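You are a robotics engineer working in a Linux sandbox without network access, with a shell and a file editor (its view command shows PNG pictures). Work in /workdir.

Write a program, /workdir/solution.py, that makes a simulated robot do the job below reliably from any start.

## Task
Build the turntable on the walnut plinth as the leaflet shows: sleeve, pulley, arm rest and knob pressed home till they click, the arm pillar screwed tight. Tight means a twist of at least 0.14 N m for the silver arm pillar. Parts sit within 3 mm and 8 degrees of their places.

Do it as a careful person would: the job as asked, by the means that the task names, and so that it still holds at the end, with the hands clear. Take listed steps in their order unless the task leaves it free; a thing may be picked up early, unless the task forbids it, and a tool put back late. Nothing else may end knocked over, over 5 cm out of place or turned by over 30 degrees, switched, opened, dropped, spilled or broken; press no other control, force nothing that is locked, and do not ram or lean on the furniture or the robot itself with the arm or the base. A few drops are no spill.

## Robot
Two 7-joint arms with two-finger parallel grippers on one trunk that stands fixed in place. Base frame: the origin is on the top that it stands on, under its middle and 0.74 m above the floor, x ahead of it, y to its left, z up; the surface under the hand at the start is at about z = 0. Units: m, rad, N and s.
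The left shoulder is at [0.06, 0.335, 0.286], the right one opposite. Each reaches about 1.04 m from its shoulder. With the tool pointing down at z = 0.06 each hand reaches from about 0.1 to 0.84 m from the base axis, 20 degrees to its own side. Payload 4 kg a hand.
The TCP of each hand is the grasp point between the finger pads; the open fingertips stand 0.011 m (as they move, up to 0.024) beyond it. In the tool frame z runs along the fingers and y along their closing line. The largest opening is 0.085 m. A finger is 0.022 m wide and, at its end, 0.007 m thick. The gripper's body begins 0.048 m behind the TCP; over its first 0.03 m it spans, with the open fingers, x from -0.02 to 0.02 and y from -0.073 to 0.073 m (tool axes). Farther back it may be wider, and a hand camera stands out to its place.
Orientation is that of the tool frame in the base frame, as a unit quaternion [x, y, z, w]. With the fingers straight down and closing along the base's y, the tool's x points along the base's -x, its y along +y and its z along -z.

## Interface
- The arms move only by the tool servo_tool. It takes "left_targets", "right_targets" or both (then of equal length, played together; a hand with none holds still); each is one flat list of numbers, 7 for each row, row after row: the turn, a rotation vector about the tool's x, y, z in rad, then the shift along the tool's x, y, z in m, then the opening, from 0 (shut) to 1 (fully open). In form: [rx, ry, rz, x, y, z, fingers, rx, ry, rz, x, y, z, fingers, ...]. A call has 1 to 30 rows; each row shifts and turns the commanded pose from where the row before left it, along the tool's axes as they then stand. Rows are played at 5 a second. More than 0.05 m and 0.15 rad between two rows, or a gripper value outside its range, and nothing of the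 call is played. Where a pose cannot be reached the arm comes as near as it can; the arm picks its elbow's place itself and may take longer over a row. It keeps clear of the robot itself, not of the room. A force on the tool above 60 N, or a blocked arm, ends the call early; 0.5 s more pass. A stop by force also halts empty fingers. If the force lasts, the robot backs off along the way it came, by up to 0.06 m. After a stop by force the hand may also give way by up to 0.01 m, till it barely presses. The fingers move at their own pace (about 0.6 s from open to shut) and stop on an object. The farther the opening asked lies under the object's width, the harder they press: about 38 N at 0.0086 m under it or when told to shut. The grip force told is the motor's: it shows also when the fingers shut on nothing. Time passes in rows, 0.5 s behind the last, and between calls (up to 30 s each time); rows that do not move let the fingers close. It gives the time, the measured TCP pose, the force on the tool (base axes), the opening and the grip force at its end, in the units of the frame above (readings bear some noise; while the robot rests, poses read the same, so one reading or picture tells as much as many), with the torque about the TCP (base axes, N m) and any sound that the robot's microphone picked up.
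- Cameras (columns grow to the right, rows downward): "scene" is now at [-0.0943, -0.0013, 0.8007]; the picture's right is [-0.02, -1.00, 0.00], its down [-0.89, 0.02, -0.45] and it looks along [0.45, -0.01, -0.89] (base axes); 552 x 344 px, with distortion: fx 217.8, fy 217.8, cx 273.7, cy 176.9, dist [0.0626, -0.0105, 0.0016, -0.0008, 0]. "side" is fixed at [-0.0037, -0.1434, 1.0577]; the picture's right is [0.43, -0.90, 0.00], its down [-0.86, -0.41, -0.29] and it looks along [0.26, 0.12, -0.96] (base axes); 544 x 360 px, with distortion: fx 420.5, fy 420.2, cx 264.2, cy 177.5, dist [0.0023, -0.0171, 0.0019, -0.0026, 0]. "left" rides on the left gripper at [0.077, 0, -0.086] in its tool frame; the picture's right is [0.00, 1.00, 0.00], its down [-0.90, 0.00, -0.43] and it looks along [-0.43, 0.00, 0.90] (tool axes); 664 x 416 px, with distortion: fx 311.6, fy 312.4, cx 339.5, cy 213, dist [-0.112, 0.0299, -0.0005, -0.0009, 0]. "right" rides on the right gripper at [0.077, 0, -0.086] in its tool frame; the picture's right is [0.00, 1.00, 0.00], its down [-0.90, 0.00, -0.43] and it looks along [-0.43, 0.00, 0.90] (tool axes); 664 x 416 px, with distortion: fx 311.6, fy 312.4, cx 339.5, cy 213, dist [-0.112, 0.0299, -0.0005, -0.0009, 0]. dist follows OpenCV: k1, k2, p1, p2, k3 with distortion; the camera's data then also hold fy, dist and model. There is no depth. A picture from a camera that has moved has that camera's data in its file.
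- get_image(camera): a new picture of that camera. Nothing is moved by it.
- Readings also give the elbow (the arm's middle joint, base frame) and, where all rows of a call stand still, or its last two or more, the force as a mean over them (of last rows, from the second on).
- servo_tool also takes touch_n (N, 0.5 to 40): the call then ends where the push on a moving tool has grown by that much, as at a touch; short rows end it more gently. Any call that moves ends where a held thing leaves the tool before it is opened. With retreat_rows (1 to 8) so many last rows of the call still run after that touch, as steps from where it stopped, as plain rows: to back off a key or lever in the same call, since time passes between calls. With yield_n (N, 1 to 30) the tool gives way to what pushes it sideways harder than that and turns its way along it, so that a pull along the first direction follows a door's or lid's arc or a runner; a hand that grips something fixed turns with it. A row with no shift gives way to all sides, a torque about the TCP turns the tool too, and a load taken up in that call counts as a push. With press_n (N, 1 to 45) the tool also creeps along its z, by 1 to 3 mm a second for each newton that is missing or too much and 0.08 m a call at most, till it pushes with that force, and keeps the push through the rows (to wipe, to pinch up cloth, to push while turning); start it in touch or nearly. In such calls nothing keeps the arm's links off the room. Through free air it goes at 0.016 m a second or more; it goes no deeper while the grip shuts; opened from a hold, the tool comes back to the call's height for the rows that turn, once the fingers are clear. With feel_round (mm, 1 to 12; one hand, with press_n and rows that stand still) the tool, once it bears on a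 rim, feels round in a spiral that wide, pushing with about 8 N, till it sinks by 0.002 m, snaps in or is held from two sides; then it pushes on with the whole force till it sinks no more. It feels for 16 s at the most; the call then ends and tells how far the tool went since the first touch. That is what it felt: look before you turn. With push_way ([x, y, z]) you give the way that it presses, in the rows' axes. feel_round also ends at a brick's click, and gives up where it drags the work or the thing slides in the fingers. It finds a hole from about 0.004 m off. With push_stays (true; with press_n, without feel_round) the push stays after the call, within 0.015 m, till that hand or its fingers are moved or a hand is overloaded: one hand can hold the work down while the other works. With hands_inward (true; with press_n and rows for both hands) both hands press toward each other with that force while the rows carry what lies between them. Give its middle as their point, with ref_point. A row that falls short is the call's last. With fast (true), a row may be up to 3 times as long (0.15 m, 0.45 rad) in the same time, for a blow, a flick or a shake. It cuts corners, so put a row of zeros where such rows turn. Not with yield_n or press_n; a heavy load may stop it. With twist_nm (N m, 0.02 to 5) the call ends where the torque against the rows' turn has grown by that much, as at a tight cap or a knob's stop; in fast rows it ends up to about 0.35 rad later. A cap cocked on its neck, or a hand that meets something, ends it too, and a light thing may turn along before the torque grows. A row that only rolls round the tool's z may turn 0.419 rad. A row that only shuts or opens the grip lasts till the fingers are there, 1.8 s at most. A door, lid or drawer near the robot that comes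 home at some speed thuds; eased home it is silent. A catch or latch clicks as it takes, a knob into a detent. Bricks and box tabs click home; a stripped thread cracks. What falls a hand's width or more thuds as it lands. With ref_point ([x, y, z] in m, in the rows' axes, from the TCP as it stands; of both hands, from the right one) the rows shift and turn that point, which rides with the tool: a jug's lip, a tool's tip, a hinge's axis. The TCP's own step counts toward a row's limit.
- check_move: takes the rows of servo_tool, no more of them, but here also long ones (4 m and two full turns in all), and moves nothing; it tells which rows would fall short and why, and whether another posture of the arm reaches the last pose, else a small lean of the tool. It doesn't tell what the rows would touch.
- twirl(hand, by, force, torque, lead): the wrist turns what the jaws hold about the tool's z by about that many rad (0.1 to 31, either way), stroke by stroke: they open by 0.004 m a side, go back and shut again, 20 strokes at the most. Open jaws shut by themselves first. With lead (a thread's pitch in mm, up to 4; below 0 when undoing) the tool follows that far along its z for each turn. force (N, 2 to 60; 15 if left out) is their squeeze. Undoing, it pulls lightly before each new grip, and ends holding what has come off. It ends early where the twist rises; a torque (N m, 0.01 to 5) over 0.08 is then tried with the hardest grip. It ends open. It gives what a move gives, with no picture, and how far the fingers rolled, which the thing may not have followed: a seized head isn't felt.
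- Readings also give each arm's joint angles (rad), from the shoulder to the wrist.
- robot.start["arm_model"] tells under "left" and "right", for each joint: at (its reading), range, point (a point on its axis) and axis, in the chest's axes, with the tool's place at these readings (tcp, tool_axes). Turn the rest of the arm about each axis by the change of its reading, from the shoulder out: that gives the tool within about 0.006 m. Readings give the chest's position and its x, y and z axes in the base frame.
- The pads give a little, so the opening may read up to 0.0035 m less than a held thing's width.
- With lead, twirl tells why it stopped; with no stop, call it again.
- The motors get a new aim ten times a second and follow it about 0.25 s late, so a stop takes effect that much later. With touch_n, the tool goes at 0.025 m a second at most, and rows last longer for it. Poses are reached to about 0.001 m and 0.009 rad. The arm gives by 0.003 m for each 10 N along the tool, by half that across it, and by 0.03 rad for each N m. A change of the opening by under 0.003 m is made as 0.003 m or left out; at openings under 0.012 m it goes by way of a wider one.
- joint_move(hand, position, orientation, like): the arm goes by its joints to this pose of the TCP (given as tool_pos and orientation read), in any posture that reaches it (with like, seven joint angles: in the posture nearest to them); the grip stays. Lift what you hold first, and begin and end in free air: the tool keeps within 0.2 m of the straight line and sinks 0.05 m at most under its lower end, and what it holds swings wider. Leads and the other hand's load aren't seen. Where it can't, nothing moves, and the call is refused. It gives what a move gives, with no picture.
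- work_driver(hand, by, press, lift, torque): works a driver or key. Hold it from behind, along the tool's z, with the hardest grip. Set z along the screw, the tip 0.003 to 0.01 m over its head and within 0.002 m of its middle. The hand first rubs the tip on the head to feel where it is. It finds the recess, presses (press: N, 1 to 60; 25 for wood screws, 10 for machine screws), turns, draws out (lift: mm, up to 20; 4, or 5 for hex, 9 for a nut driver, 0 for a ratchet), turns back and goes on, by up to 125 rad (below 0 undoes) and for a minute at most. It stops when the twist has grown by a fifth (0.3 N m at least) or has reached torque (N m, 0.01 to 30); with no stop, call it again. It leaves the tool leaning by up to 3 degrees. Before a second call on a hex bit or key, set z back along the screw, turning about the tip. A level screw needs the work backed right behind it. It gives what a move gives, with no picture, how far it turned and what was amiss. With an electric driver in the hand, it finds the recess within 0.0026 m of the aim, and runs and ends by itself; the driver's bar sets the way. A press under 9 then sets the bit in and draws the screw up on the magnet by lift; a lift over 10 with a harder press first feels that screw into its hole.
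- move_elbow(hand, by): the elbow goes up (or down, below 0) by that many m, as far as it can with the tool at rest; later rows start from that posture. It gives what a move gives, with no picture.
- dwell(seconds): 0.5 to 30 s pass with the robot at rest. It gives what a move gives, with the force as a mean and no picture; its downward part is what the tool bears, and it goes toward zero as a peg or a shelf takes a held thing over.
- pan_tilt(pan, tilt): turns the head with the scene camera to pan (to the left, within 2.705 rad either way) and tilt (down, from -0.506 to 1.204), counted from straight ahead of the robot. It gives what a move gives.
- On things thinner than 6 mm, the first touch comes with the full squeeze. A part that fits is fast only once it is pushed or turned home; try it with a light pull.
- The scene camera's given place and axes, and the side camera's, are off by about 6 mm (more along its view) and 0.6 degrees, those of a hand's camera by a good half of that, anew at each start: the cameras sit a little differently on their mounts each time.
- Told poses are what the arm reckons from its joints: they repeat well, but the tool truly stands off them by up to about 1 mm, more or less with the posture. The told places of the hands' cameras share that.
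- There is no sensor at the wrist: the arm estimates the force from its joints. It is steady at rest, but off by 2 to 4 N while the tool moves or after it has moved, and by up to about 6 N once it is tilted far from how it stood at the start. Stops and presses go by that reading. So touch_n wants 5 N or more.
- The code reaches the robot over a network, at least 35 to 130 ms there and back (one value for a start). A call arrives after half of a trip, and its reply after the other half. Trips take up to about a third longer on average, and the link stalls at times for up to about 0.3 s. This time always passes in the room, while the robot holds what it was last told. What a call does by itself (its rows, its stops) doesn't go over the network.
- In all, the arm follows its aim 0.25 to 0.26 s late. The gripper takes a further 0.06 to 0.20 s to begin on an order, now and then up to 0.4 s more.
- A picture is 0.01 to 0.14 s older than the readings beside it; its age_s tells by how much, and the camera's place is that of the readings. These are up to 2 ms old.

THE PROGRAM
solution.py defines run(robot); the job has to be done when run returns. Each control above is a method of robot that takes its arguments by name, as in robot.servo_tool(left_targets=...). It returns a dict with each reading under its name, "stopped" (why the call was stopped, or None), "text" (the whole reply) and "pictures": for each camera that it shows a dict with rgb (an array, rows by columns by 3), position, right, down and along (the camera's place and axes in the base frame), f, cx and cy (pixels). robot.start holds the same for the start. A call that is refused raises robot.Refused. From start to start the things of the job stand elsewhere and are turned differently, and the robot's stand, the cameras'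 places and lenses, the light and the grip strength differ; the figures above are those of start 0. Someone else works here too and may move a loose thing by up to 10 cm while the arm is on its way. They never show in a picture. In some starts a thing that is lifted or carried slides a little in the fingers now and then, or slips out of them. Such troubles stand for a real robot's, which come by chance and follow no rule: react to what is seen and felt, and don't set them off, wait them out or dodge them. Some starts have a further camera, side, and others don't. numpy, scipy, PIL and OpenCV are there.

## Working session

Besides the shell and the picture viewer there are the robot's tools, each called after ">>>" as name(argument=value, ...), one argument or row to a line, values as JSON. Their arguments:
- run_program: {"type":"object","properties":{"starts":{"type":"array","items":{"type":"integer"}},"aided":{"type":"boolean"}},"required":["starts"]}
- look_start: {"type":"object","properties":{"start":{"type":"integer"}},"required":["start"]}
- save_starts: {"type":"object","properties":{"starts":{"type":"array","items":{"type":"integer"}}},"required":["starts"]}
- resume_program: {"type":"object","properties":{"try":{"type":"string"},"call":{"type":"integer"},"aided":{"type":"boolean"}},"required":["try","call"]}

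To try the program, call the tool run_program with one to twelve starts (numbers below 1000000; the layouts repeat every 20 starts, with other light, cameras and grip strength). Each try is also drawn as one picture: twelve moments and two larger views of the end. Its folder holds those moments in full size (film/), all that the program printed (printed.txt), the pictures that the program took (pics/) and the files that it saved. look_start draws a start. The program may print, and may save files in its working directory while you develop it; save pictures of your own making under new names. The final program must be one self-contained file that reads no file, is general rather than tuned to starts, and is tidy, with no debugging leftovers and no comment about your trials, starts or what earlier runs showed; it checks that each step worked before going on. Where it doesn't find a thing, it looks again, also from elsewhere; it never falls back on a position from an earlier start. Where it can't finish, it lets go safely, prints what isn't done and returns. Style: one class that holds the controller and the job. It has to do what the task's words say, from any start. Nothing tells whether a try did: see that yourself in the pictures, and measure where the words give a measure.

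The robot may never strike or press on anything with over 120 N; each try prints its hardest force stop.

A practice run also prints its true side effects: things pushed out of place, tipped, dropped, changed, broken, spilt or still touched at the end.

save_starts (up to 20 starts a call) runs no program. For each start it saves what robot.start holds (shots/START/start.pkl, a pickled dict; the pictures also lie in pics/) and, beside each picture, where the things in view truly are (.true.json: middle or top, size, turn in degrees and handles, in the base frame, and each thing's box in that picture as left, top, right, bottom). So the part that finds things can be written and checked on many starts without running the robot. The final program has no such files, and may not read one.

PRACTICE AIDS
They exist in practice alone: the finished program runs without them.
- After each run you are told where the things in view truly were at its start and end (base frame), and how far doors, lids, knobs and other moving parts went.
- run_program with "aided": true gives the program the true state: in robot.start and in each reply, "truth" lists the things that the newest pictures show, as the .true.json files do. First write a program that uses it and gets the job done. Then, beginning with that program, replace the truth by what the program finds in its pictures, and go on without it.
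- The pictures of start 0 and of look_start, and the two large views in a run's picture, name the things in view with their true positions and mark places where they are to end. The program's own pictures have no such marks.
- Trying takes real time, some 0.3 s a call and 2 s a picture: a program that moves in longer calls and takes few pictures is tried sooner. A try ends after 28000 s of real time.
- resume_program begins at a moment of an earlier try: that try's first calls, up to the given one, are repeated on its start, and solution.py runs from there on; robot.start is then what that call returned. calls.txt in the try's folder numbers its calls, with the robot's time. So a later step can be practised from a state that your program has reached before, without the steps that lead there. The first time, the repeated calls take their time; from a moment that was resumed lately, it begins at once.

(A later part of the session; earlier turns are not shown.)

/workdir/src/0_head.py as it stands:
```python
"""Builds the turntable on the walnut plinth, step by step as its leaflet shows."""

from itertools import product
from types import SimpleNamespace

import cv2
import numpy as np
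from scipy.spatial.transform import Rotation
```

>>> run_program(
  starts=[20],
  aided=true,
)

```text
start 20: the program ran to its end; ended at 53 s after 43 calls; force stops 0; side effects: none; picture: runs/006_start20/film.png
truly, at the start (base frame, m): walnut plinth middle [0.347, 0.08, 0.042], turned -90.0 degrees; rubber idler wheel middle [0.363, -0.302, 0.015], turned -78.0 degrees; brass counterweight middle [0.086, -0.139, 0.006], turned -73.0 degrees; yellow singles adapter middle [0.422, -0.188, 0.014], turned -131.0 degrees; black record weight middle [0.546, -0.18, 0.014], turned -45.0 degrees; cream drive hub middle [0.46, -0.289, 0.046], turned -136.0 degrees; spoked platter middle [0.335, 0.38, 0.022], turned -90.0 degrees; tonearm middle [0.349, -0.115, 0.033], turned -90.0 degrees; brass bearing sleeve middle [0.178, 0.029, 0.014], turned 92.0 degrees; brass motor pulley middle [0.273, -0.292, 0.017], turned -88.0 degrees; black arm rest middle [0.239, -0.376, 0.008], turned 38.0 degrees; teal speed knob middle [0.146, -0.106, 0.009], turned -118.0 degrees; silver arm pillar middle [0.3, -0.24, 0.033], turned -90.0 degrees; turntable leaflet middle [0.613, 0.087, 0.133], turned -92.0 degrees; turntable project board middle [0.335, 0.08, 0.017], turned -90.0 degrees; yellow t-shirt middle [0.384, -0.45, 0.035], its own corners (two of the hem, then the upper outer ends) [[0.303, -0.445, 0.002], [0.379, -0.427, 0.001], [0.4, -0.548, 0.001], [0.323, -0.377, 0.003]], the middle of its top edge [0.476, -0.503, 0.002], 17% lying open
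truly, at the end (base frame, m): walnut plinth middle [0.347, 0.08, 0.042], turned -90.0 degrees; rubber idler wheel middle [0.363, -0.302, 0.015], turned -78.0 degrees; brass counterweight middle [0.086, -0.139, 0.006], turned -73.0 degrees; yellow singles adapter middle [0.422, -0.188, 0.014], turned -131.0 degrees; black record weight middle [0.546, -0.18, 0.014], turned -45.0 degrees; cream drive hub middle [0.46, -0.289, 0.046], turned -136.0 degrees; spoked platter middle [0.335, 0.38, 0.022], turned -90.0 degrees; tonearm middle [0.349, -0.115, 0.033], turned -90.0 degrees; brass bearing sleeve middle [0.178, 0.029, 0.014], turned 92.0 degrees; brass motor pulley middle [0.273, -0.292, 0.017], turned -88.0 degrees; black arm rest middle [0.239, -0.376, 0.008], turned 38.0 degrees; teal speed knob middle [0.146, -0.106, 0.009], turned -118.0 degrees; silver arm pillar middle [0.3, -0.24, 0.033], turned -90.0 degrees; turntable project board middle [0.335, 0.08, 0.017], turned -90.0 degrees; green shorts middle [0.364, 0.614, 0.033], its own corners (two of the hem, then the upper outer ends) [[0.354, 0.568, 0.001], [0.484, 0.577, 0.001], [0.483, 0.682, 0.006], [0.334, 0.707, 0.002]], the middle of its top edge [0.44, 0.634, 0.001], 18% lying open
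```

```bash
cd /workdir; cat runs/006_start20/log.txt
```

```text
[0 0s v0] [348.  72.]
[3 9s v0] parked [-1.43  0.05  0.3   2.2  -0.02  0.89  0.04]
[15 23s v4] cal 4 [-0.35  0.6 ] [0.   0.   0.81] [-0.17  0.98 -1.67]
[15 23s v4] leaflet [ 3.01 -0.61] 0.4133018176498666
[43 52s v13] survey 9
[43 52s v13] [ 0.02  0.58 -0.93  1.59  0.12  1.16  1.45] [ 0.6   0.41 -0.    1.62 -0.36  1.21  1.9 ]
[43 52s v13] [ 0.27  0.51 -1.12  1.82  0.65  1.07  2.04] [ 1.04  0.28 -0.    1.84  0.09  0.89  2.57]
[43 52s v13] [ 0.77  0.64 -0.34  1.04  0.16  1.64 -0.28] [ 0.93  0.62 -0.    1.05 -0.02  1.62 -0.15]
[43 52s v13] [ 1.16  0.45  0.06  1.57  0.13  1.17 -1.94] [ 1.11  0.45 -0.    1.58  0.16  1.17 -1.97]
[43 52s v13] [ 0.99  0.25  0.1   1.96  0.35  0.9  -1.59] [ 0.91  0.25 -0.    1.96  0.38  0.91 -1.62]
[43 52s v13] [ 0.95 -0.21  0.04  2.27  0.01  1.08 -1.4 ] [ 0.89 -0.2  -0.    2.27  0.    1.08 -1.38]
[43 52s v13] [ 0.65  0.1   0.16  2.15  0.16  1.15 -2.63] [ 0.5   0.11 -0.    2.15  0.18  1.15 -2.66]
[43 52s v13] [ 0.22 -0.41  0.67  2.32  0.27  1.16 -1.77] [-0.79 -0.26  0.    2.3   0.    1.1  -1.27]
[43 52s v13] [ 0.36  0.71  0.55  1.11 -0.35  1.41  0.43] [ 0.1   0.68 -0.    1.09 -0.    1.37  0.2 ]
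[43 52s v13] [ 0.18  0.54  0.47  1.54 -0.49  0.89  0.77] [-0.12  0.52  0.    1.53 -0.16  0.82  0.51]
[43 52s v13] [-0.22  0.4   0.08  1.73 -0.3   1.2   2.3 ] [-0.28  0.4   0.    1.72 -0.27  1.19  2.27]
[43 52s v13] [ 0.7   0.41 -0.47  1.78 -0.04  1.19  2.31] [ 1.05  0.36 -0.    1.79 -0.21  1.21  2.5 ]
[43 52s v13] [ 0.82  0.17 -0.43  2.09 -0.29  0.87  1.6 ] [ 1.2   0.15 -0.    2.1  -0.38  0.9   1.7 ]
[43 52s v13] real 44
```

```bash
cd /workdir && ls -la . src dev runs && cat build.sh
```

```text
.:
total 176
drwxr-xr-x 10 agent agent  4096 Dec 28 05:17 .
drwxr-xr-x 22 root  root   4096 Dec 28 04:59 ..
drwxr-xr-x  2 agent agent  4096 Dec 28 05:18 __pycache__
-rwxr-xr-x  1 agent agent   305 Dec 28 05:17 build.sh
-rw-r--r--  1 agent agent  5882 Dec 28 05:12 cams003.pkl
-rw-r--r--  1 agent agent 43269 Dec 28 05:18 core.py
drwxr-xr-x  2 agent agent  4096 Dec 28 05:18 dev
-rw-r--r--  1 agent agent  2447 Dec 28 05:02 lib0.py
-rw-r--r--  1 agent agent  1583 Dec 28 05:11 m1.py
-rw-r--r--  1 agent agent  3253 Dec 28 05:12 m2.py
-rw-r--r--  1 agent agent  2658 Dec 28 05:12 m3.py
-rw-r--r--  1 agent agent  3094 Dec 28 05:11 meas.py
drwxr-xr-x  2 agent agent  4096 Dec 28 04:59 pics
drwxr-xr-x  7 agent agent  4096 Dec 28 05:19 runs
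drwxr-xr-x 22 agent agent  4096 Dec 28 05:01 shots
-rw-r--r--  1 agent agent 46155 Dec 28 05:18 solution.py
drwxr-xr-x  2 agent agent  4096 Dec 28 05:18 src
drwxr-xr-x  3 agent agent  4096 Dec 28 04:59 start0
drwxr-xr-x  2 agent agent  4096 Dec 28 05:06 v
-rw-r--r--  1 agent agent  1108 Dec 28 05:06 vz.py

dev:
total 16
drwxr-xr-x  2 agent agent 4096 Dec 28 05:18 .
drwxr-xr-x 10 agent agent 4096 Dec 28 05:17 ..
-rw-r--r--  1 agent agent 2192 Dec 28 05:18 base.py
-rw-r--r--  1 agent agent  694 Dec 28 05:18 survey.py

runs:
total 28
drwxr-xr-x  7 agent agent 4096 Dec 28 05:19 .
drwxr-xr-x 10 agent agent 4096 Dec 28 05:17 ..
drwxr-xr-x  4 agent agent 4096 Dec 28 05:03 002_start0
drwxr-xr-x  4 agent agent 4096 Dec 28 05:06 003_start0
drwxr-xr-x  4 agent agent 4096 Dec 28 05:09 004_start16
drwxr-xr-x  4 agent agent 4096 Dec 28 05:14 005_start0
drwxr-xr-x  4 agent agent 4096 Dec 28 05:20 006_start20

src:
total 68
drwxr-xr-x  2 agent agent  4096 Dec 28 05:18 .
drwxr-xr-x 10 agent agent  4096 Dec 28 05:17 ..
-rw-r--r--  1 agent agent   226 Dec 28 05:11 0_head.py
-rw-r--r--  1 agent agent  9048 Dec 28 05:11 a_geo.py
-rw-r--r--  1 agent agent  8068 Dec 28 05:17 b_models.py
-rw-r--r--  1 agent agent 12883 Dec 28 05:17 c_move.py
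-rw-r--r--  1 agent agent 13044 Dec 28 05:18 d_see.py
-rw-r--r--  1 agent agent    54 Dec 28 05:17 z_run.py
#!/bin/bash
# usage: build.sh [devfile]   (no arg = final)
cd /workdir
cat src/0_head.py src/[a-y]_*.py > /tmp/core.py
if [ -z "$1" ]; then cat /tmp/core.py src/z_run.py > solution.py; else cat /tmp/core.py dev/base.py dev/$1.py > solution.py; fi
cp /tmp/core.py core.py
python3 -m py_compile solution.py
```

```bash
cd /workdir && cat src/0_head.py src/a_geo.py
```

```text
"""Builds the turntable on the walnut plinth, step by step as its leaflet shows."""

from itertools import product
from types import SimpleNamespace

import cv2
import numpy as np
from scipy.spatial.transform import Rotation

# ---------------------------------------------------------------- geometry

MM = 0.001
EX, EY, EZ = np.eye(3)


def unit(v):
    v = np.asarray(v, float)
    return v / np.maximum(np.linalg.norm(v, axis=-1, keepdims=True), 1e-12)


def turn(vector):
    """The rotation matrix of a rotation vector."""
    return cv2.Rodrigues(np.asarray(vector, float))[0]


def turn_vector(matrix):
    return Rotation.from_matrix(matrix).as_rotvec()


def frame(rotation=None, origin=(0, 0, 0)):
    pose = np.eye(4)
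    if rotation is not None:
        pose[:3, :3] = rotation
    pose[:3, 3] = origin
    return pose


def inverse(pose):
    return frame(pose[:3, :3].T, -pose[:3, :3].T @ pose[:3, 3])


def carry(pose, points):
    return np.asarray(points, float) @ pose[:3, :3].T + pose[:3, 3]


def shifted(pose, by):
    return frame(pose[:3, :3], pose[:3, 3] + by)


def nudged(pose, step):
    """The pose moved by step[:3] and turned about its own origin by step[3:]."""
    return frame(turn(step[3:6]) @ pose[:3, :3], pose[:3, 3] + step[:3])


def swing(start, end):
    """The least rotation that takes one direction to another."""
    axis = np.cross(start, end)
    angle = np.arctan2(np.linalg.norm(axis), np.dot(start, end))
    if np.linalg.norm(axis) < 1e-9:
        axis = np.cross(start, EX if abs(start[0]) < 0.9 else EY)
    return turn(unit(axis) * angle)


def angle_between(a, b):
    return float(np.arccos(np.clip(np.dot(unit(a), unit(b)), -1, 1)))


def heading(angle):
    return np.array([np.cos(angle), np.sin(angle), 0.0])


def cylinder(diameter, low, high, x=0, y=0):
    """An upright cylinder; sizes in mm."""
    return SimpleNamespace(round=True, pose=frame(None, np.array([x, y, (low + high) / 2]) * MM),
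                           half=np.array([diameter, diameter, high - low]) * MM / 2)


def rod(diameter, start, end):
    """A cylinder between two points; sizes in mm."""
    start, end = np.array(start) * MM, np.array(end) * MM
    return SimpleNamespace(round=True, pose=frame(swing(EZ, unit(end - start)), (start + end) / 2),
                           half=np.array([diameter * MM, diameter * MM, np.linalg.norm(end - start)]) / 2)


def block(xs, ys, zs, rotation=None):
    """A box from its extents in mm, turned about the origin if need be."""
    ends = np.sort(np.array([xs, ys, zs], float), axis=1) * MM
    return SimpleNamespace(round=False, pose=frame(rotation) @ frame(None, ends.mean(1)),
                           half=(ends[:, 1] - ends[:, 0]) / 2)


def placed(solids, pose):
    return [SimpleNamespace(round=s.round, pose=pose @ s.pose, half=s.half) for s in solids]


def distance(solids, points):
    """How far each point lies outside the nearest of the solids (negative inside)."""
    best = np.full(points.shape[:-1], np.inf)
    for solid in solids:
        local = np.abs((points - solid.pose[:3, 3]) @ solid.pose[:3, :3])
        if solid.round:
            over = np.stack([np.hypot(local[..., 0], local[..., 1]), local[..., 2]], -1) - solid.half[1:]
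        else:
            over = local - solid.half
        outside = np.sqrt((np.maximum(over, 0) ** 2).sum(-1))
        best = np.minimum(best, outside + np.minimum(over.max(-1), 0))
    return best


def hidden(solids, points, eye, grow=-0.00015):
    """Which points have one of the solids between them and the eye."""
    covered = np.zeros(len(points), bool)
    for solid in solids:
        start = (points - solid.pose[:3, 3]) @ solid.pose[:3, :3]
        way = (eye - points) @ solid.pose[:3, :3] + 1e-12
        half = np.maximum(solid.half + grow, 1e-5)
        one, two = (-half - start) / way, (half - start) / way
        near, far = np.minimum(one, two).max(1), np.maximum(one, two).min(1)
        if solid.round:
            a = (way[:, :2] ** 2).sum(1)
            b = (way[:, :2] * start[:, :2]).sum(1)
            root = b * b - a * ((start[:, :2] ** 2).sum(1) - half[0] ** 2)
            span = np.sqrt(np.maximum(root, 0))
            near = np.maximum(near, (-b - span) / a)
            far = np.where(root > 0, np.minimum(far, (-b + span) / a), -1)
        covered |= (far > np.maximum(near, 0)) & (near < 1)
    return covered


def ring(diameter, z, x=0, y=0, spacing=2.0, count=None):
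    """Points on a level circle, each followed by its tangent; sizes in mm."""
    count = count or int(np.clip(np.pi * diameter / spacing, 12, 72))
    angle = (np.arange(count) + 0.5) * 2 * np.pi / count
    cos, sin, zero = np.cos(angle), np.sin(angle), np.zeros(count)
    points = np.c_[x + cos * diameter / 2, y + sin * diameter / 2, z + zero] * MM
    return np.c_[points, -sin, cos, zero]


def stroke(start, end, spacing=2.0):
    """Points on a straight edge, each followed by its tangent; sizes in mm."""
    start, end = np.array(start, float), np.array(end, float)
    count = int(np.clip(np.linalg.norm(end - start) / spacing, 1, 30))
    points = start + (end - start) * ((np.arange(count) + 0.5) / count)[:, None]
    return np.c_[points * MM, np.tile(unit(end - start), (count, 1))]


def solid_edges(solid):
    size = solid.half / MM
    if solid.round:
        edges = [ring(2 * size[0], side * size[2]) for side in (-1, 1)]
    else:
        corners = np.array(list(product((-1, 1), repeat=3)))
        edges = [stroke(a * size, b * size) for a, b in product(corners, corners)
                 if np.abs(b - a).sum() == (b - a).sum() == 2]
    edges = np.vstack(edges)
    return np.c_[carry(solid.pose, edges[:, :3]), edges[:, 3:] @ solid.pose[:3, :3].T]


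def model(solids, marks=(), **facts):
    """A thing's solids, the edges that a picture can show of it, and what else is known."""
    edges = np.vstack([solid_edges(s) for s in solids] + list(marks))
    return SimpleNamespace(solids=solids, edges=edges, **facts)


def outline(thing, eye):
    """All edges of a model, with the flanks of its cylinders as they lie for this eye."""
    edges = [thing.edges]
    for solid in thing.solids:
        if solid.round:
            local = (eye - solid.pose[:3, 3]) @ solid.pose[:3, :3]
            radius, half = solid.half[0], solid.half[2]
            spread = np.arccos(min(1.0, radius / max(np.hypot(local[0], local[1]), 1e-9)))
            count = int(np.clip(half / (0.75 * MM), 1, 30))
            along = ((np.arange(count) + 0.5) / count * 2 - 1)[:, None] * half * EZ
            for side in (-1, 1):
                foot = radius * heading(np.arctan2(local[1], local[0]) + side * spread)
                edges.append(np.c_[carry(solid.pose, foot + along), np.tile(solid.pose[:3, 2], (count, 1))])
    return np.vstack(edges)


# ---------------------------------------------------------------- pictures

def project(lens, points):
    """Pixels of points given in the camera's frame."""
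    depth = np.maximum(points[..., 2], 1e-3)
    x, y = points[..., 0] / depth, points[..., 1] / depth
    k1, k2, p1, p2, k3 = lens.dist
    r = np.minimum(x * x + y * y, 4.0)
    bend = 1 + r * (k1 + r * (k2 + r * k3))
    return np.stack([lens.fx * (x * bend + 2 * p1 * x * y + p2 * (r + 2 * x * x)) + lens.cx,
                     lens.fy * (y * bend + p1 * (r + 2 * y * y) + 2 * p2 * x * y) + lens.cy], -1)


def in_picture(lens, pixels, border=4):
    return ((pixels > border) & (pixels < np.array(lens.size) - 1 - border)).all(-1)


def sample(image, pixels):
    """The image's values at an array of pixels, interpolated."""
    flat = pixels.reshape(-1, 2).astype(np.float32)
    count = len(flat)
    flat = np.vstack([flat, np.zeros((256 - count % 256, 2), np.float32)]).reshape(-1, 256, 2)
    values = cv2.remap(image, flat, None, cv2.INTER_LINEAR, borderMode=cv2.BORDER_REPLICATE)
    return values.reshape(-1, *image.shape[2:])[:count].reshape(pixels.shape[:-1] + image.shape[2:])


def edge_pixels(lens, to_camera, edges):
    """Where edge points fall in the picture, and the edges' normals there."""
    pixels = project(lens, carry(to_camera, edges[:, :3]))
    along = unit(project(lens, carry(to_camera, edges[:, :3] + 1e-4 * edges[:, 3:])) - pixels)
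    return pixels, along[:, ::-1] * (1, -1)


def find_edges(image, pixels, normals, reach):
    """For each point, the offset along its normal to the likeliest edge, and that edge's contrast."""
    offsets = np.arange(-reach - 1.5, reach + 1.51, 0.5)
    line = pixels[:, None] + offsets[None, :, None] * normals[:, None]
    aside = (normals[:, ::-1] * (1, -1))[:, None]
    profile = sum(sample(image, line + k * aside) for k in (-1.2, 0, 1.2)) / 3
    slope = np.linalg.norm(profile[:, 2:] - profile[:, :-2], axis=-1)
    before, here, after = slope[:, :-2], slope[:, 1:-1], slope[:, 2:]
    offsets = offsets[2:-2]
    merit = np.sqrt(here) * np.exp(-(offsets / reach) ** 2) * ((here >= before) & (here >= after))
    rows, best = np.arange(len(pixels)), merit.argmax(1)
    before, here, after = before[rows, best], here[rows, best], after[rows, best]
    fine = 0.25 * (before - after) / np.minimum(before - 2 * here + after, -1e-6)
    return offsets[best] + np.clip(fine, -0.25, 0.25), here * (merit[rows, best] > 0)
```

```bash
cd /workdir && cat src/b_models.py
```

```text
# ---------------------------------------------------------------- the kit (mm)

BOARD_TOP, PLINTH_TOP = 9, 51
# Places on the plinth, from the middle of its footprint: x away from the robot, y to the left.
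BEARING, IDLER_STUD, MOTOR = (8, 27), (35, 63), (50.9, 84.2)
REST_HOLE, ARM_STUD, KNOB_SHAFT = (-30, -112), (58, -112), (-80, 120)

DECK = model([block((-105, 105), (-145, 145), (25, PLINTH_TOP))],
             [ring(16.2, PLINTH_TOP, *BEARING), ring(8.2, PLINTH_TOP, *REST_HOLE)])
PLINTH = model(DECK.solids + [cylinder(13.8, 51, 62, *IDLER_STUD), cylinder(5.2, 62, 75, *IDLER_STUD),
                              cylinder(4.3, 51, 63, *MOTOR), cylinder(7, 51, 63, *ARM_STUD),
                              cylinder(5.9, 51, 64, *KNOB_SHAFT)],
               [ring(16.2, PLINTH_TOP, *BEARING), ring(8.2, PLINTH_TOP, *REST_HOLE)])
# The project board with its collars, the tonearm's cradle and the platter's battens, about the plinth.
BOARD = model([block((-152, 128), (-420, 420), (0, BOARD_TOP)),
               cylinder(32, 9, 26, -110.5, -255), cylinder(26, 9, 33, 88, -320), cylinder(24, 9, 24, -110, -385),
               cylinder(20, 9, 21, 58, -195), block((-52, -42), (-207, -183), (9, 32)),
               block((-67, -57), (215, 385), (9, 17)), block((33, 43), (215, 385), (9, 17))])
LEAFLET_LEAN = np.arctan2(193, 265)
LEAFLET = model([block((0, 2), (-210, 210), (0, 326), turn(LEAFLET_LEAN * EY))])
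LEAFLET_STAND = [block((120, 200), (-210, 210), (0, 170))]
# What stands round the table, about the plinth.
SURROUNDINGS = [block((430, 900), (-900, 900), (0, 450)), block((-200, 450), (-1100, -770), (0, 600)),
                block((-200, 450), (800, 1100), (0, 600))]
TABLE = block((-420, 390), (-685, 685), (-40, 0))


def turned_part(sections, marks=(), extra=(), **facts):
    """A part made of coaxial cylinders (diameter, low, high), with z up as it is to be fitted."""
    return model([cylinder(*s) for s in sections] + list(extra), marks, sections=sections,
                 height=max(s[2] for s in sections) * MM, **facts)


def platter_model():
    spokes = [turn(k * 2 * np.pi / 3 * EZ) for k in range(3)]
    rim = [block((68, 89.5), (-11.5, 11.5), (0, 9), turn(k * np.pi / 12 * EZ)) for k in range(24)]
    edges = [ring(d, 9.3, count=72) for d in (179.8, 174.2, 144.6, 136)] + [ring(7.2, 9), ring(52, 9)]
    edges += [stroke(r @ (27, y, 9), r @ (66, y, 9)) for r in spokes for y in (-8, 8)]
    solids = [cylinder(52, 0, 9)] + [block((24, 70), (-8, 8), (0, 9), r) for r in spokes] + rim
    return SimpleNamespace(solids=solids, edges=np.vstack(edges))


# grips: the sections that the jaws may take; tilts: how the part comes to rest on a flat top (degrees)
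PARTS = {
    "pulley": turned_part([(15.6, 0, 21)], [ring(5.3, 0), ring(5.3, 21)], grips=[0], tilts=(0, 90)),
    "sleeve": turned_part([(15.2, 0, 16), (27.2, 16, 27)], [ring(9.6, 27)], grips=[1], tilts=(0, 70, 180)),
    "hub": turned_part([(8, 0, 22), (52, 22, 40), (6.8, 40, 73.5)], grips=[1], tilts=(0, 44, 124)),
    "idler": turned_part([(35, 0, 12)], [ring(d, z) for d in (6, 16) for z in (0, 12)],
                         grips=[0], tilts=(0, 90)),
    "pillar": turned_part([(25.7, 0, 13), (20, 13, 34.5), (5.7, 34.5, 47.5)], grips=[1], tilts=(0, 98)),
    "knob": turned_part([(23, 0, 18)], [ring(6.5, 0)], grips=[0], tilts=(0, 90, 180)),
    "rest": turned_part([(7.6, 0, 11.6), (15.5, 11.6, 51)],
                        extra=[block((s * 5, s * 9), (-4, 4), (51, 62)) for s in (-1, 1)],
                        grips=[1], tilts=(90,)),
    "counterweight": turned_part([(25.4, 0, 12)], [ring(5.8, 0), ring(5.8, 12)], grips=[0], tilts=(0, 90)),
    "adapter": turned_part([(37.7, 0, 10)], [ring(7, 0), ring(7, 10)], grips=[0], tilts=(0, 90)),
    "weight": turned_part([(41.5, 0, 15.6), (21.6, 15.6, 28)], [ring(7.5, 0)], grips=[0, 1],
                          tilts=(0, 90, 130, 180)),
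    "platter": platter_model(),
    "tonearm": model([cylinder(23.6, 0, 19), rod(7, (-11, 0, 12), (-120, 0, 12)),
                      block((-152, -120), (-8.7, 8.7), (11, 15.3)), block((-149.5, -130), (-7, 7), (1.3, 11)),
                      block((11, 40), (-6.6, 6.6), (3, 7)), cylinder(5.6, 7, 23.5, 29.2)]),
}

# ---------------------------------------------------------------- the robot

HANDS = ("right", "left")
OPEN = 0.085
CAMERA_AXIS = unit([-0.43, 0, 0.9028])
CAMERA_MOUNT = frame(np.c_[EY, np.cross(CAMERA_AXIS, EY), CAMERA_AXIS], (0.077, 0, -0.086))
MAST = [cylinder(105, 0, 60), block((-40, 80), (-28, 28), (0, 150)), rod(56, (0, 0, 100), (-110, 0, 800))]


def tool_turn(azimuth, lean=0.0):
    """Fingers down; the camera looks toward the azimuth, and leaning brings it down."""
    return turn(azimuth * EZ) @ turn(-lean * EY) @ np.diag([-1.0, 1.0, -1.0])


def fingertip(opening):
    """How far the fingertips stand beyond the TCP."""
    return np.sqrt(0.0575 ** 2 - (opening / 2 - 0.0055) ** 2) - 0.033


def finger_solids(opening):
    """The fingers as they hide things from the hand's camera, in the tool's frame."""
    gap, tip = opening / 2 / MM, fingertip(opening) / MM
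    return [block((-w, w), (s * (gap + a), s * (gap + b)), (tip - c, tip - d)) for s in (-1, 1)
            for w, a, b, c, d in ((12, -0.3, 9, 38, -1), (13, 6, 15, 40, 5), (21, -8, 36, 90, 38))]


def hand_spheres(opening):
    """Spheres (x, y, z, radius) in the tool's frame that stand for the gripper and its camera."""
    gap, tip = opening / 2 / MM, fingertip(opening) / MM
    outer = (63 + 0.24 * gap - 9, -65 - 0.65 * gap)
    knuckle = (gap + 19, tip - 48)
    balls = []
    for s in (-1, 1):
        balls += [(x, s * (gap + y), tip, 0) for x in np.linspace(-11, 11, 7) for y in (0, 7.5)]
        balls += [(x, s * (gap + y), tip - z, 0) for x in (-11, 11) for y in (0, 7.5) for z in (4, 8, 13, 19, 26, 34)]
        balls += [(x, s * (gap + 8), tip - z, 5) for x in (-4, 4) for z in (11, 20, 29)]
        balls += [(x, s * (gap + 8), tip - 44, 8) for x in (-8, 8)]
        balls += [(x, s * (knuckle[0] + (outer[0] - knuckle[0]) * k), knuckle[1] + (outer[1] - knuckle[1]) * k, 12)
                  for x in (-8, 8) for k in (0, 0.33, 0.67, 1)]
        balls += [(0, s * 18, -72, 24), (60, s * 26, -152, 26)]
    balls += [(0, 0, -105, 42), (0, 0, -135, 42), (0, 0, -170, 42), (0, 0, -215, 44), (0, 0, -262, 48),
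              (0, 0, -310, 56), (-38, 0, -99, 21), (-38, 0, -112, 21), (83, 0, -101, 21), (55, 0, -115, 13)]
    return np.array(balls, float) * MM


def body_spheres(thing):
    """Points on a thing's edges, as spheres without size."""
    points = np.vstack([solid_edges(s)[::3, :3] for s in thing.solids])
    return np.c_[points, np.zeros(len(points))][::1 + len(points) // 150]


def clearance(solids, points, radii, most=0.03):
    """For each set of spheres, the gap to the nearest solid, counted up to `most`."""
    gaps = np.full(points.shape[:2], most)
    reach = (radii + most)[None, :, None]
    low, high = (points - reach).min((0, 1)), (points + reach).max((0, 1))
    for solid in solids:
        middle, extent = solid.pose[:3, 3], np.abs(solid.pose[:3, :3]) @ solid.half
        if (middle + extent < low).any() or (middle - extent > high).any():
            continue
        rows, columns = np.nonzero((np.abs(points - middle) < extent + reach).all(-1))
        found = distance([solid], points[rows, columns]) - radii[columns]
        gaps[rows, columns] = np.minimum(gaps[rows, columns], found)
    return gaps


def carry_all(poses, points):
    return points @ poses[:, :3, :3].transpose(0, 2, 1) + poses[:, None, :3, 3]


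def between(start, end, share):
    spin = turn_vector(start[:3, :3].T @ end[:3, :3])
    return frame(start[:3, :3] @ turn(spin * share), start[:3, 3] + (end[:3, 3] - start[:3, 3]) * share)


def apart(one, two):
    """The distance and the angle between two poses."""
    return np.linalg.norm(one[:3, 3] - two[:3, 3]), np.linalg.norm(turn_vector(one[:3, :3].T @ two[:3, :3]))


class Setback(Exception):
    """Something did not go as planned; the step is begun again from a fresh look."""
```

```bash
cd /workdir && cat src/c_move.py
```

```text
class TurntableBuilder:
    """Drives both arms and does the job."""

    def __init__(self, robot):
        self.robot = robot
        self.state = dict(robot.start)
        self.arms = {hand: self.arm_facts(robot.start["arm_model"][hand]) for hand in HANDS}
        self.aim = {hand: self.pose(hand) for hand in HANDS}
        self.jaws = {hand: OPEN for hand in HANDS}
        self.load = {hand: None for hand in HANDS}
        self.mount = {hand: CAMERA_MOUNT for hand in HANDS}
        self.calibrated = set()
        self.plinth = self.board = self.leaflet = None
        self.clutter = []
        self.where = {}
        self.fitted = []
        self.sounds = ""

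    # ------------------------------------------------------------ readings and plain moves

    def call(self, control, **arguments):
        reply = getattr(self.robot, control)(**arguments)
        self.state.update(reply)
        self.sounds += " ".join(line for line in reply["text"].lower().splitlines() if "click" in line)
        return reply

    def pose(self, hand):
        return frame(Rotation.from_quat(self.state[hand + "_orientation"]).as_matrix(),
                     self.state[hand + "_tool_pos"])

    def joints(self, hand):
        return np.array(self.state[hand + "_joint angles"])

    def opening(self, hand):
        return float(self.state[hand + "_grip_width"])

    def rows(self, hand, poses, step=np.inf, spin=np.inf):
        """The servo's rows that lead from the present aim through the poses."""
        rows, last = [], self.aim[hand]
        for pose in poses:
            length, angle = apart(last, pose)
            count = int(max(1, np.ceil(length / step), np.ceil(angle / spin)))
            stops = [between(last, pose, k / count) for k in range(count + 1)]
            for one, two in zip(stops, stops[1:]):
                move = inverse(one) @ two
                rows.append([*turn_vector(move[:3, :3]), *move[:3, 3], self.jaws[hand] / OPEN])
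            last = pose
        return np.array(rows)

    def glide(self, hand, poses, step=0.045, spin=0.14, **options):
        """Move through the poses; tells why the move was cut short, if it was."""
        rows = self.rows(hand, poses, step, spin)
        for chunk in np.array_split(rows, int(np.ceil(len(rows) / 30))):
            reply = self.call("servo_tool", **{hand + "_targets": chunk.ravel().tolist()}, **options)
            if reply["stopped"]:
                self.aim[hand] = self.pose(hand)
                return reply["stopped"]
        length, angle = apart(self.pose(hand), poses[-1])
        self.aim[hand] = poses[-1] if length < 0.006 and angle < 0.05 and "press_n" not in options else self.pose(hand)
        return None

    def go(self, hand, poses, **options):
        """Move through free air, and make sure of having arrived."""
        stopped = self.glide(hand, poses, **options)
        length, angle = apart(self.pose(hand), poses[-1])
        if stopped or length > 0.006 or angle > 0.05:
            raise Setback(f"the {hand} hand did not get there ({stopped or 'out of reach'})")

    def set_jaws(self, hand, opening):
        self.jaws[hand] = float(np.clip(opening, 0, OPEN))
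        self.glide(hand, [self.aim[hand]] * 2)

    # ------------------------------------------------------------ kinematics

    def arm_facts(self, told):
        arm = SimpleNamespace(at=np.array(told["at"]), limit=np.array(told["range"]),
                              point=np.array(told["point"]) + self.state["chest position"], axis=unit(told["axis"]),
                              tool=frame(Rotation.from_matrix(np.array(told["tool_axes"]).T).as_matrix(),
                                         np.array(told["tcp"]) + self.state["chest position"]))
        points, axes, tool = (a[0] for a in self.forward(arm, np.zeros((1, 7))))
        arm.sign = np.sign(axes[:, 1] + axes[:, 2])
        arm.shoulder = np.r_[points[0, :2], points[1, 2]]
        arm.upper, arm.fore = points[3, 2] - points[1, 2], points[5, 2] - points[3, 2]
        arm.offset, arm.hand = points[6, 1] - points[0, 1], tool[2, 3] - points[5, 2]
        arm.upright = tool[:3, :3]
        return arm

    @staticmethod
    def forward(arm, postures):
        """The joints' places and axes and the tool's pose for an array of postures."""
        moved = np.tile(np.eye(4), (len(postures), 1, 1))
        points, axes = [], []
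        for j in range(7):
            points.append(moved[:, :3, :3] @ arm.point[j] + moved[:, :3, 3])
            axes.append(moved[:, :3, :3] @ arm.axis[j])
            step = np.tile(np.eye(4), (len(postures), 1, 1))
            step[:, :3, :3] = Rotation.from_rotvec((postures[:, j, None] - arm.at[j]) * arm.axis[j]).as_matrix()
            step[:, :3, 3] = arm.point[j] - step[:, :3, :3] @ arm.point[j]
            moved = moved @ step
        return np.stack(points, 1), np.stack(axes, 1), moved @ arm.tool

    def postures(self, hand, poses):
        """Elbow-up joint angles for the poses, and how far they keep from the joints' ends."""
        arm = self.arms[hand]
        wrist = poses[:, :3, 3] - arm.hand * poses[:, :3, 2] - arm.shoulder
        radius = np.sqrt(np.maximum(wrist[:, 0] ** 2 + wrist[:, 1] ** 2 - arm.offset ** 2, 1e-6))
        azimuth = np.arctan2(wrist[:, 1], wrist[:, 0]) - np.arctan2(arm.offset, radius)
        span = radius ** 2 + wrist[:, 2] ** 2
        elbow = np.arccos(np.clip((span - arm.upper ** 2 - arm.fore ** 2) / (2 * arm.upper * arm.fore), -1, 1))
        shoulder = (np.arctan2(radius, wrist[:, 2])
                    - np.arctan2(arm.fore * np.sin(elbow), arm.upper + arm.fore * np.cos(elbow)))
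        forearm = Rotation.from_euler("ZY", np.c_[azimuth, shoulder + elbow]).as_matrix()
        rest = forearm.transpose(0, 2, 1) @ poses[:, :3, :3] @ arm.upright.T
        angles = arm.sign * np.c_[azimuth, shoulder, 0 * azimuth, elbow, np.arctan2(rest[:, 1, 2], rest[:, 0, 2]),
                                  np.arccos(np.clip(rest[:, 2, 2], -1, 1)), np.arctan2(rest[:, 2, 1], -rest[:, 2, 0])]
        room = np.minimum(angles - arm.limit[:, 0], arm.limit[:, 1] - angles)
        # Keep off the stretched elbow, the straight wrist and the wrist's turn, which wanders with the elbow.
        room = np.c_[room[:, :4], room[:, 4] - 0.8, room[:, 5], 0.4 * room[:, 6], elbow - 0.3, abs(angles[:, 5]) - 0.25]
        return angles, room.min(1)

    def arm_spheres(self, hand, postures):
        """Spheres along the upper arm and the forearm, with their radii."""
        points = self.forward(self.arms[hand], postures)[0]
        links = [(1, 3, k) for k in (0.25, 0.5, 0.75, 1)] + [(3, 5, k) for k in (0.2, 0.4, 0.6, 0.8)]
        return (np.stack([points[:, a] + k * (points[:, b] - points[:, a]) for a, b, k in links], 1),
                np.array([0.055, 0.05, 0.055, 0.07, 0.055, 0.05, 0.05, 0.055]))

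    def column(self, hand):
        x, y = self.arms[hand].shoulder[:2] / MM
        return [cylinder(98, 0, 220, x, y), cylinder(130, 220, 340, x, y)]

    def arm_solids(self, hand):
        """The arm as it now stands, for the other arm to keep clear of."""
        points = self.forward(self.arms[hand], self.joints(hand)[None])[0][0] / MM
        tool = self.pose(hand)
        return ([rod(120, points[1], points[3]), rod(115, points[3], points[5]),
                 rod(130, points[3] - 60 * EZ, points[3] + 60 * EZ)]
                + placed([cylinder(100, -360, -130), block((-55, 100), (-76, 76), (-175, 25))], tool))

    @staticmethod
    def other(hand):
        return HANDS[hand == HANDS[0]]

    # ------------------------------------------------------------ keeping clear

    def obstacles(self, without=()):
        """The solids on and round the table, less the named parts."""
        solids = [block((-2000, 2000), (-2000, 2000), (-100, 0))] + self.clutter
        solids += placed(PLINTH.solids + [block((-100, 100), (-140, 140), (0, 25))], self.plinth)
        solids += placed(BOARD.solids + SURROUNDINGS, self.board)
        solids += placed(LEAFLET.solids + LEAFLET_STAND, self.leaflet)
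        for name, pose in self.where.items():
            if name not in without:
                solids += placed(PARTS[name].solids, pose)
        return solids

    def room_for(self, hand, poses, spheres, solids, other_arm=True):
        """For each pose: the gaps of the spheres to the solids, the gap to the robot, the joints' room."""
        angles, room = self.postures(hand, poses)
        points = carry_all(poses, spheres[:, :3])
        links, radii = self.arm_spheres(hand, angles)
        robot = MAST + self.column(self.other(hand)) + (self.arm_solids(self.other(hand)) if other_arm else [])
        gap = np.minimum(clearance(robot + self.column(hand), points, spheres[:, 3], 0.05).min(1),
                         clearance(robot + solids, links, radii, 0.05).min(1))
        return clearance(solids, points, spheres[:, 3]), gap, room

    def moving_spheres(self, hand):
        spheres = hand_spheres(self.opening(hand) if self.load[hand] else self.jaws[hand])
        if self.load[hand]:
            held = body_spheres(PARTS[self.load[hand].name])
            spheres = np.vstack([spheres, np.c_[carry(self.load[hand].pose, held[:, :3]), held[:, 3]]])
        return spheres

    def sweep(self, hand, start, end):
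        """Poses along the even turn of all joints from one pose to the other."""
        arm = self.arms[hand]
        ends = self.postures(hand, np.array([start, end]))[0]
        if apart(start, self.aim[hand])[1] < 0.1:
            ends[0, 6] += 2 * np.pi * np.round((self.joints(hand)[6] - ends[0, 6]) / (2 * np.pi))
        fine = self.forward(arm, np.linspace(*ends, 60))[2]
        effort = np.cumsum([0] + [max(length / 0.04, angle / 0.13) for length, angle in map(apart, fine, fine[1:])])
        count = int(np.ceil(effort[-1] + 1e-6))
        shares = np.interp(np.linspace(0, effort[-1], count + 1), effort, np.linspace(0, 1, 60)) if count > 1 else (0, 1)
        poses = self.forward(arm, ends[0] + np.outer(shares, ends[1] - ends[0]))[2]
        first, last = inverse(poses[0]) @ start, inverse(poses[-1]) @ end
        return [pose @ between(first, last, share) for pose, share in zip(poses, shares)]

    def route(self, hand, goal):
        """The lowest clear way to the goal: straight up, across, straight down."""
        start = self.aim[hand]
        spheres, solids = self.moving_spheres(hand), self.obstacles()
        axis = self.arms[hand].shoulder
        for height, draw_in in [(h, 0) for h in (0, 0.09, 0.12, 0.16, 0.2, 0.26, 0.33)] + [(0.2, 1), (0.33, 1)]:
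            ends = [shifted(pose, EZ * max(0, height - pose[2, 3])) for pose in (start, goal)]
            path = self.sweep(hand, *ends)
            if draw_in:
                for k, pose in enumerate(path):
                    out = (pose[:3, 3] - self.arms[hand].hand * pose[:3, 2] - axis) * (1, 1, 0)
                    share = min(1, 3 * min(k, len(path) - 1 - k) / len(path))
                    path[k] = shifted(pose, -share * unit(out) * max(0, np.linalg.norm(out) - 0.27))
            gaps, gap, _ = self.room_for(hand, np.array([start, goal] + path), spheres, solids)
            gaps = gaps.min(1)
            if gaps[2:].min() > min(0.02, gaps[:2].max() - 0.002) and gap[2:].min() > min(0.02, gap[:2].min() - 0.002):
                path = [pose for pose in path if apart(pose, start)[0] + apart(pose, start)[1] > 1e-5] + [goal]
                return path[:-1] if len(path) > 1 and sum(apart(path[-2], goal)) < 1e-5 else path
        return None

    def shortfall(self, hand, poses):
        """What the robot has against this way, or None."""
        kept = sorted(set(np.linspace(0, len(poses) - 1, min(len(poses), 24)).astype(int)) | {max(0, len(poses) - 2)})
        try:
            reply = self.robot.check_move(**{hand + "_targets": self.rows(hand, [poses[k] for k in kept]).ravel().tolist()})
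        except self.robot.Refused:
            return None
        return reply["text"] if "would fall short" in reply["text"] else None

    def travel(self, hand, goal, onward=()):
        """Go to the goal if it, and the poses after it, can be reached; tells whether the hand went."""
        path = self.route(hand, goal)
        if path is None or self.shortfall(hand, path + list(onward)):
            return False
        self.go(hand, path)
        return True

    def park(self, hand):
        """Fold the arm away to its own side."""
        arm, side = self.arms[hand], 1 if hand == "left" else -1
        for azimuth, height in ((1.7, 0.2), (2.0, 0.2), (1.3, 0.25), (0.9, 0.3), (0.4, 0.3)):
            goal = frame(tool_turn(side * azimuth + np.pi), arm.shoulder * (1, 1, 0) + 0.27 * heading(side * azimuth)
                         + height * EZ)
            if sum(apart(self.aim[hand], goal)) < 0.02 or self.travel(hand, goal):
                return
```

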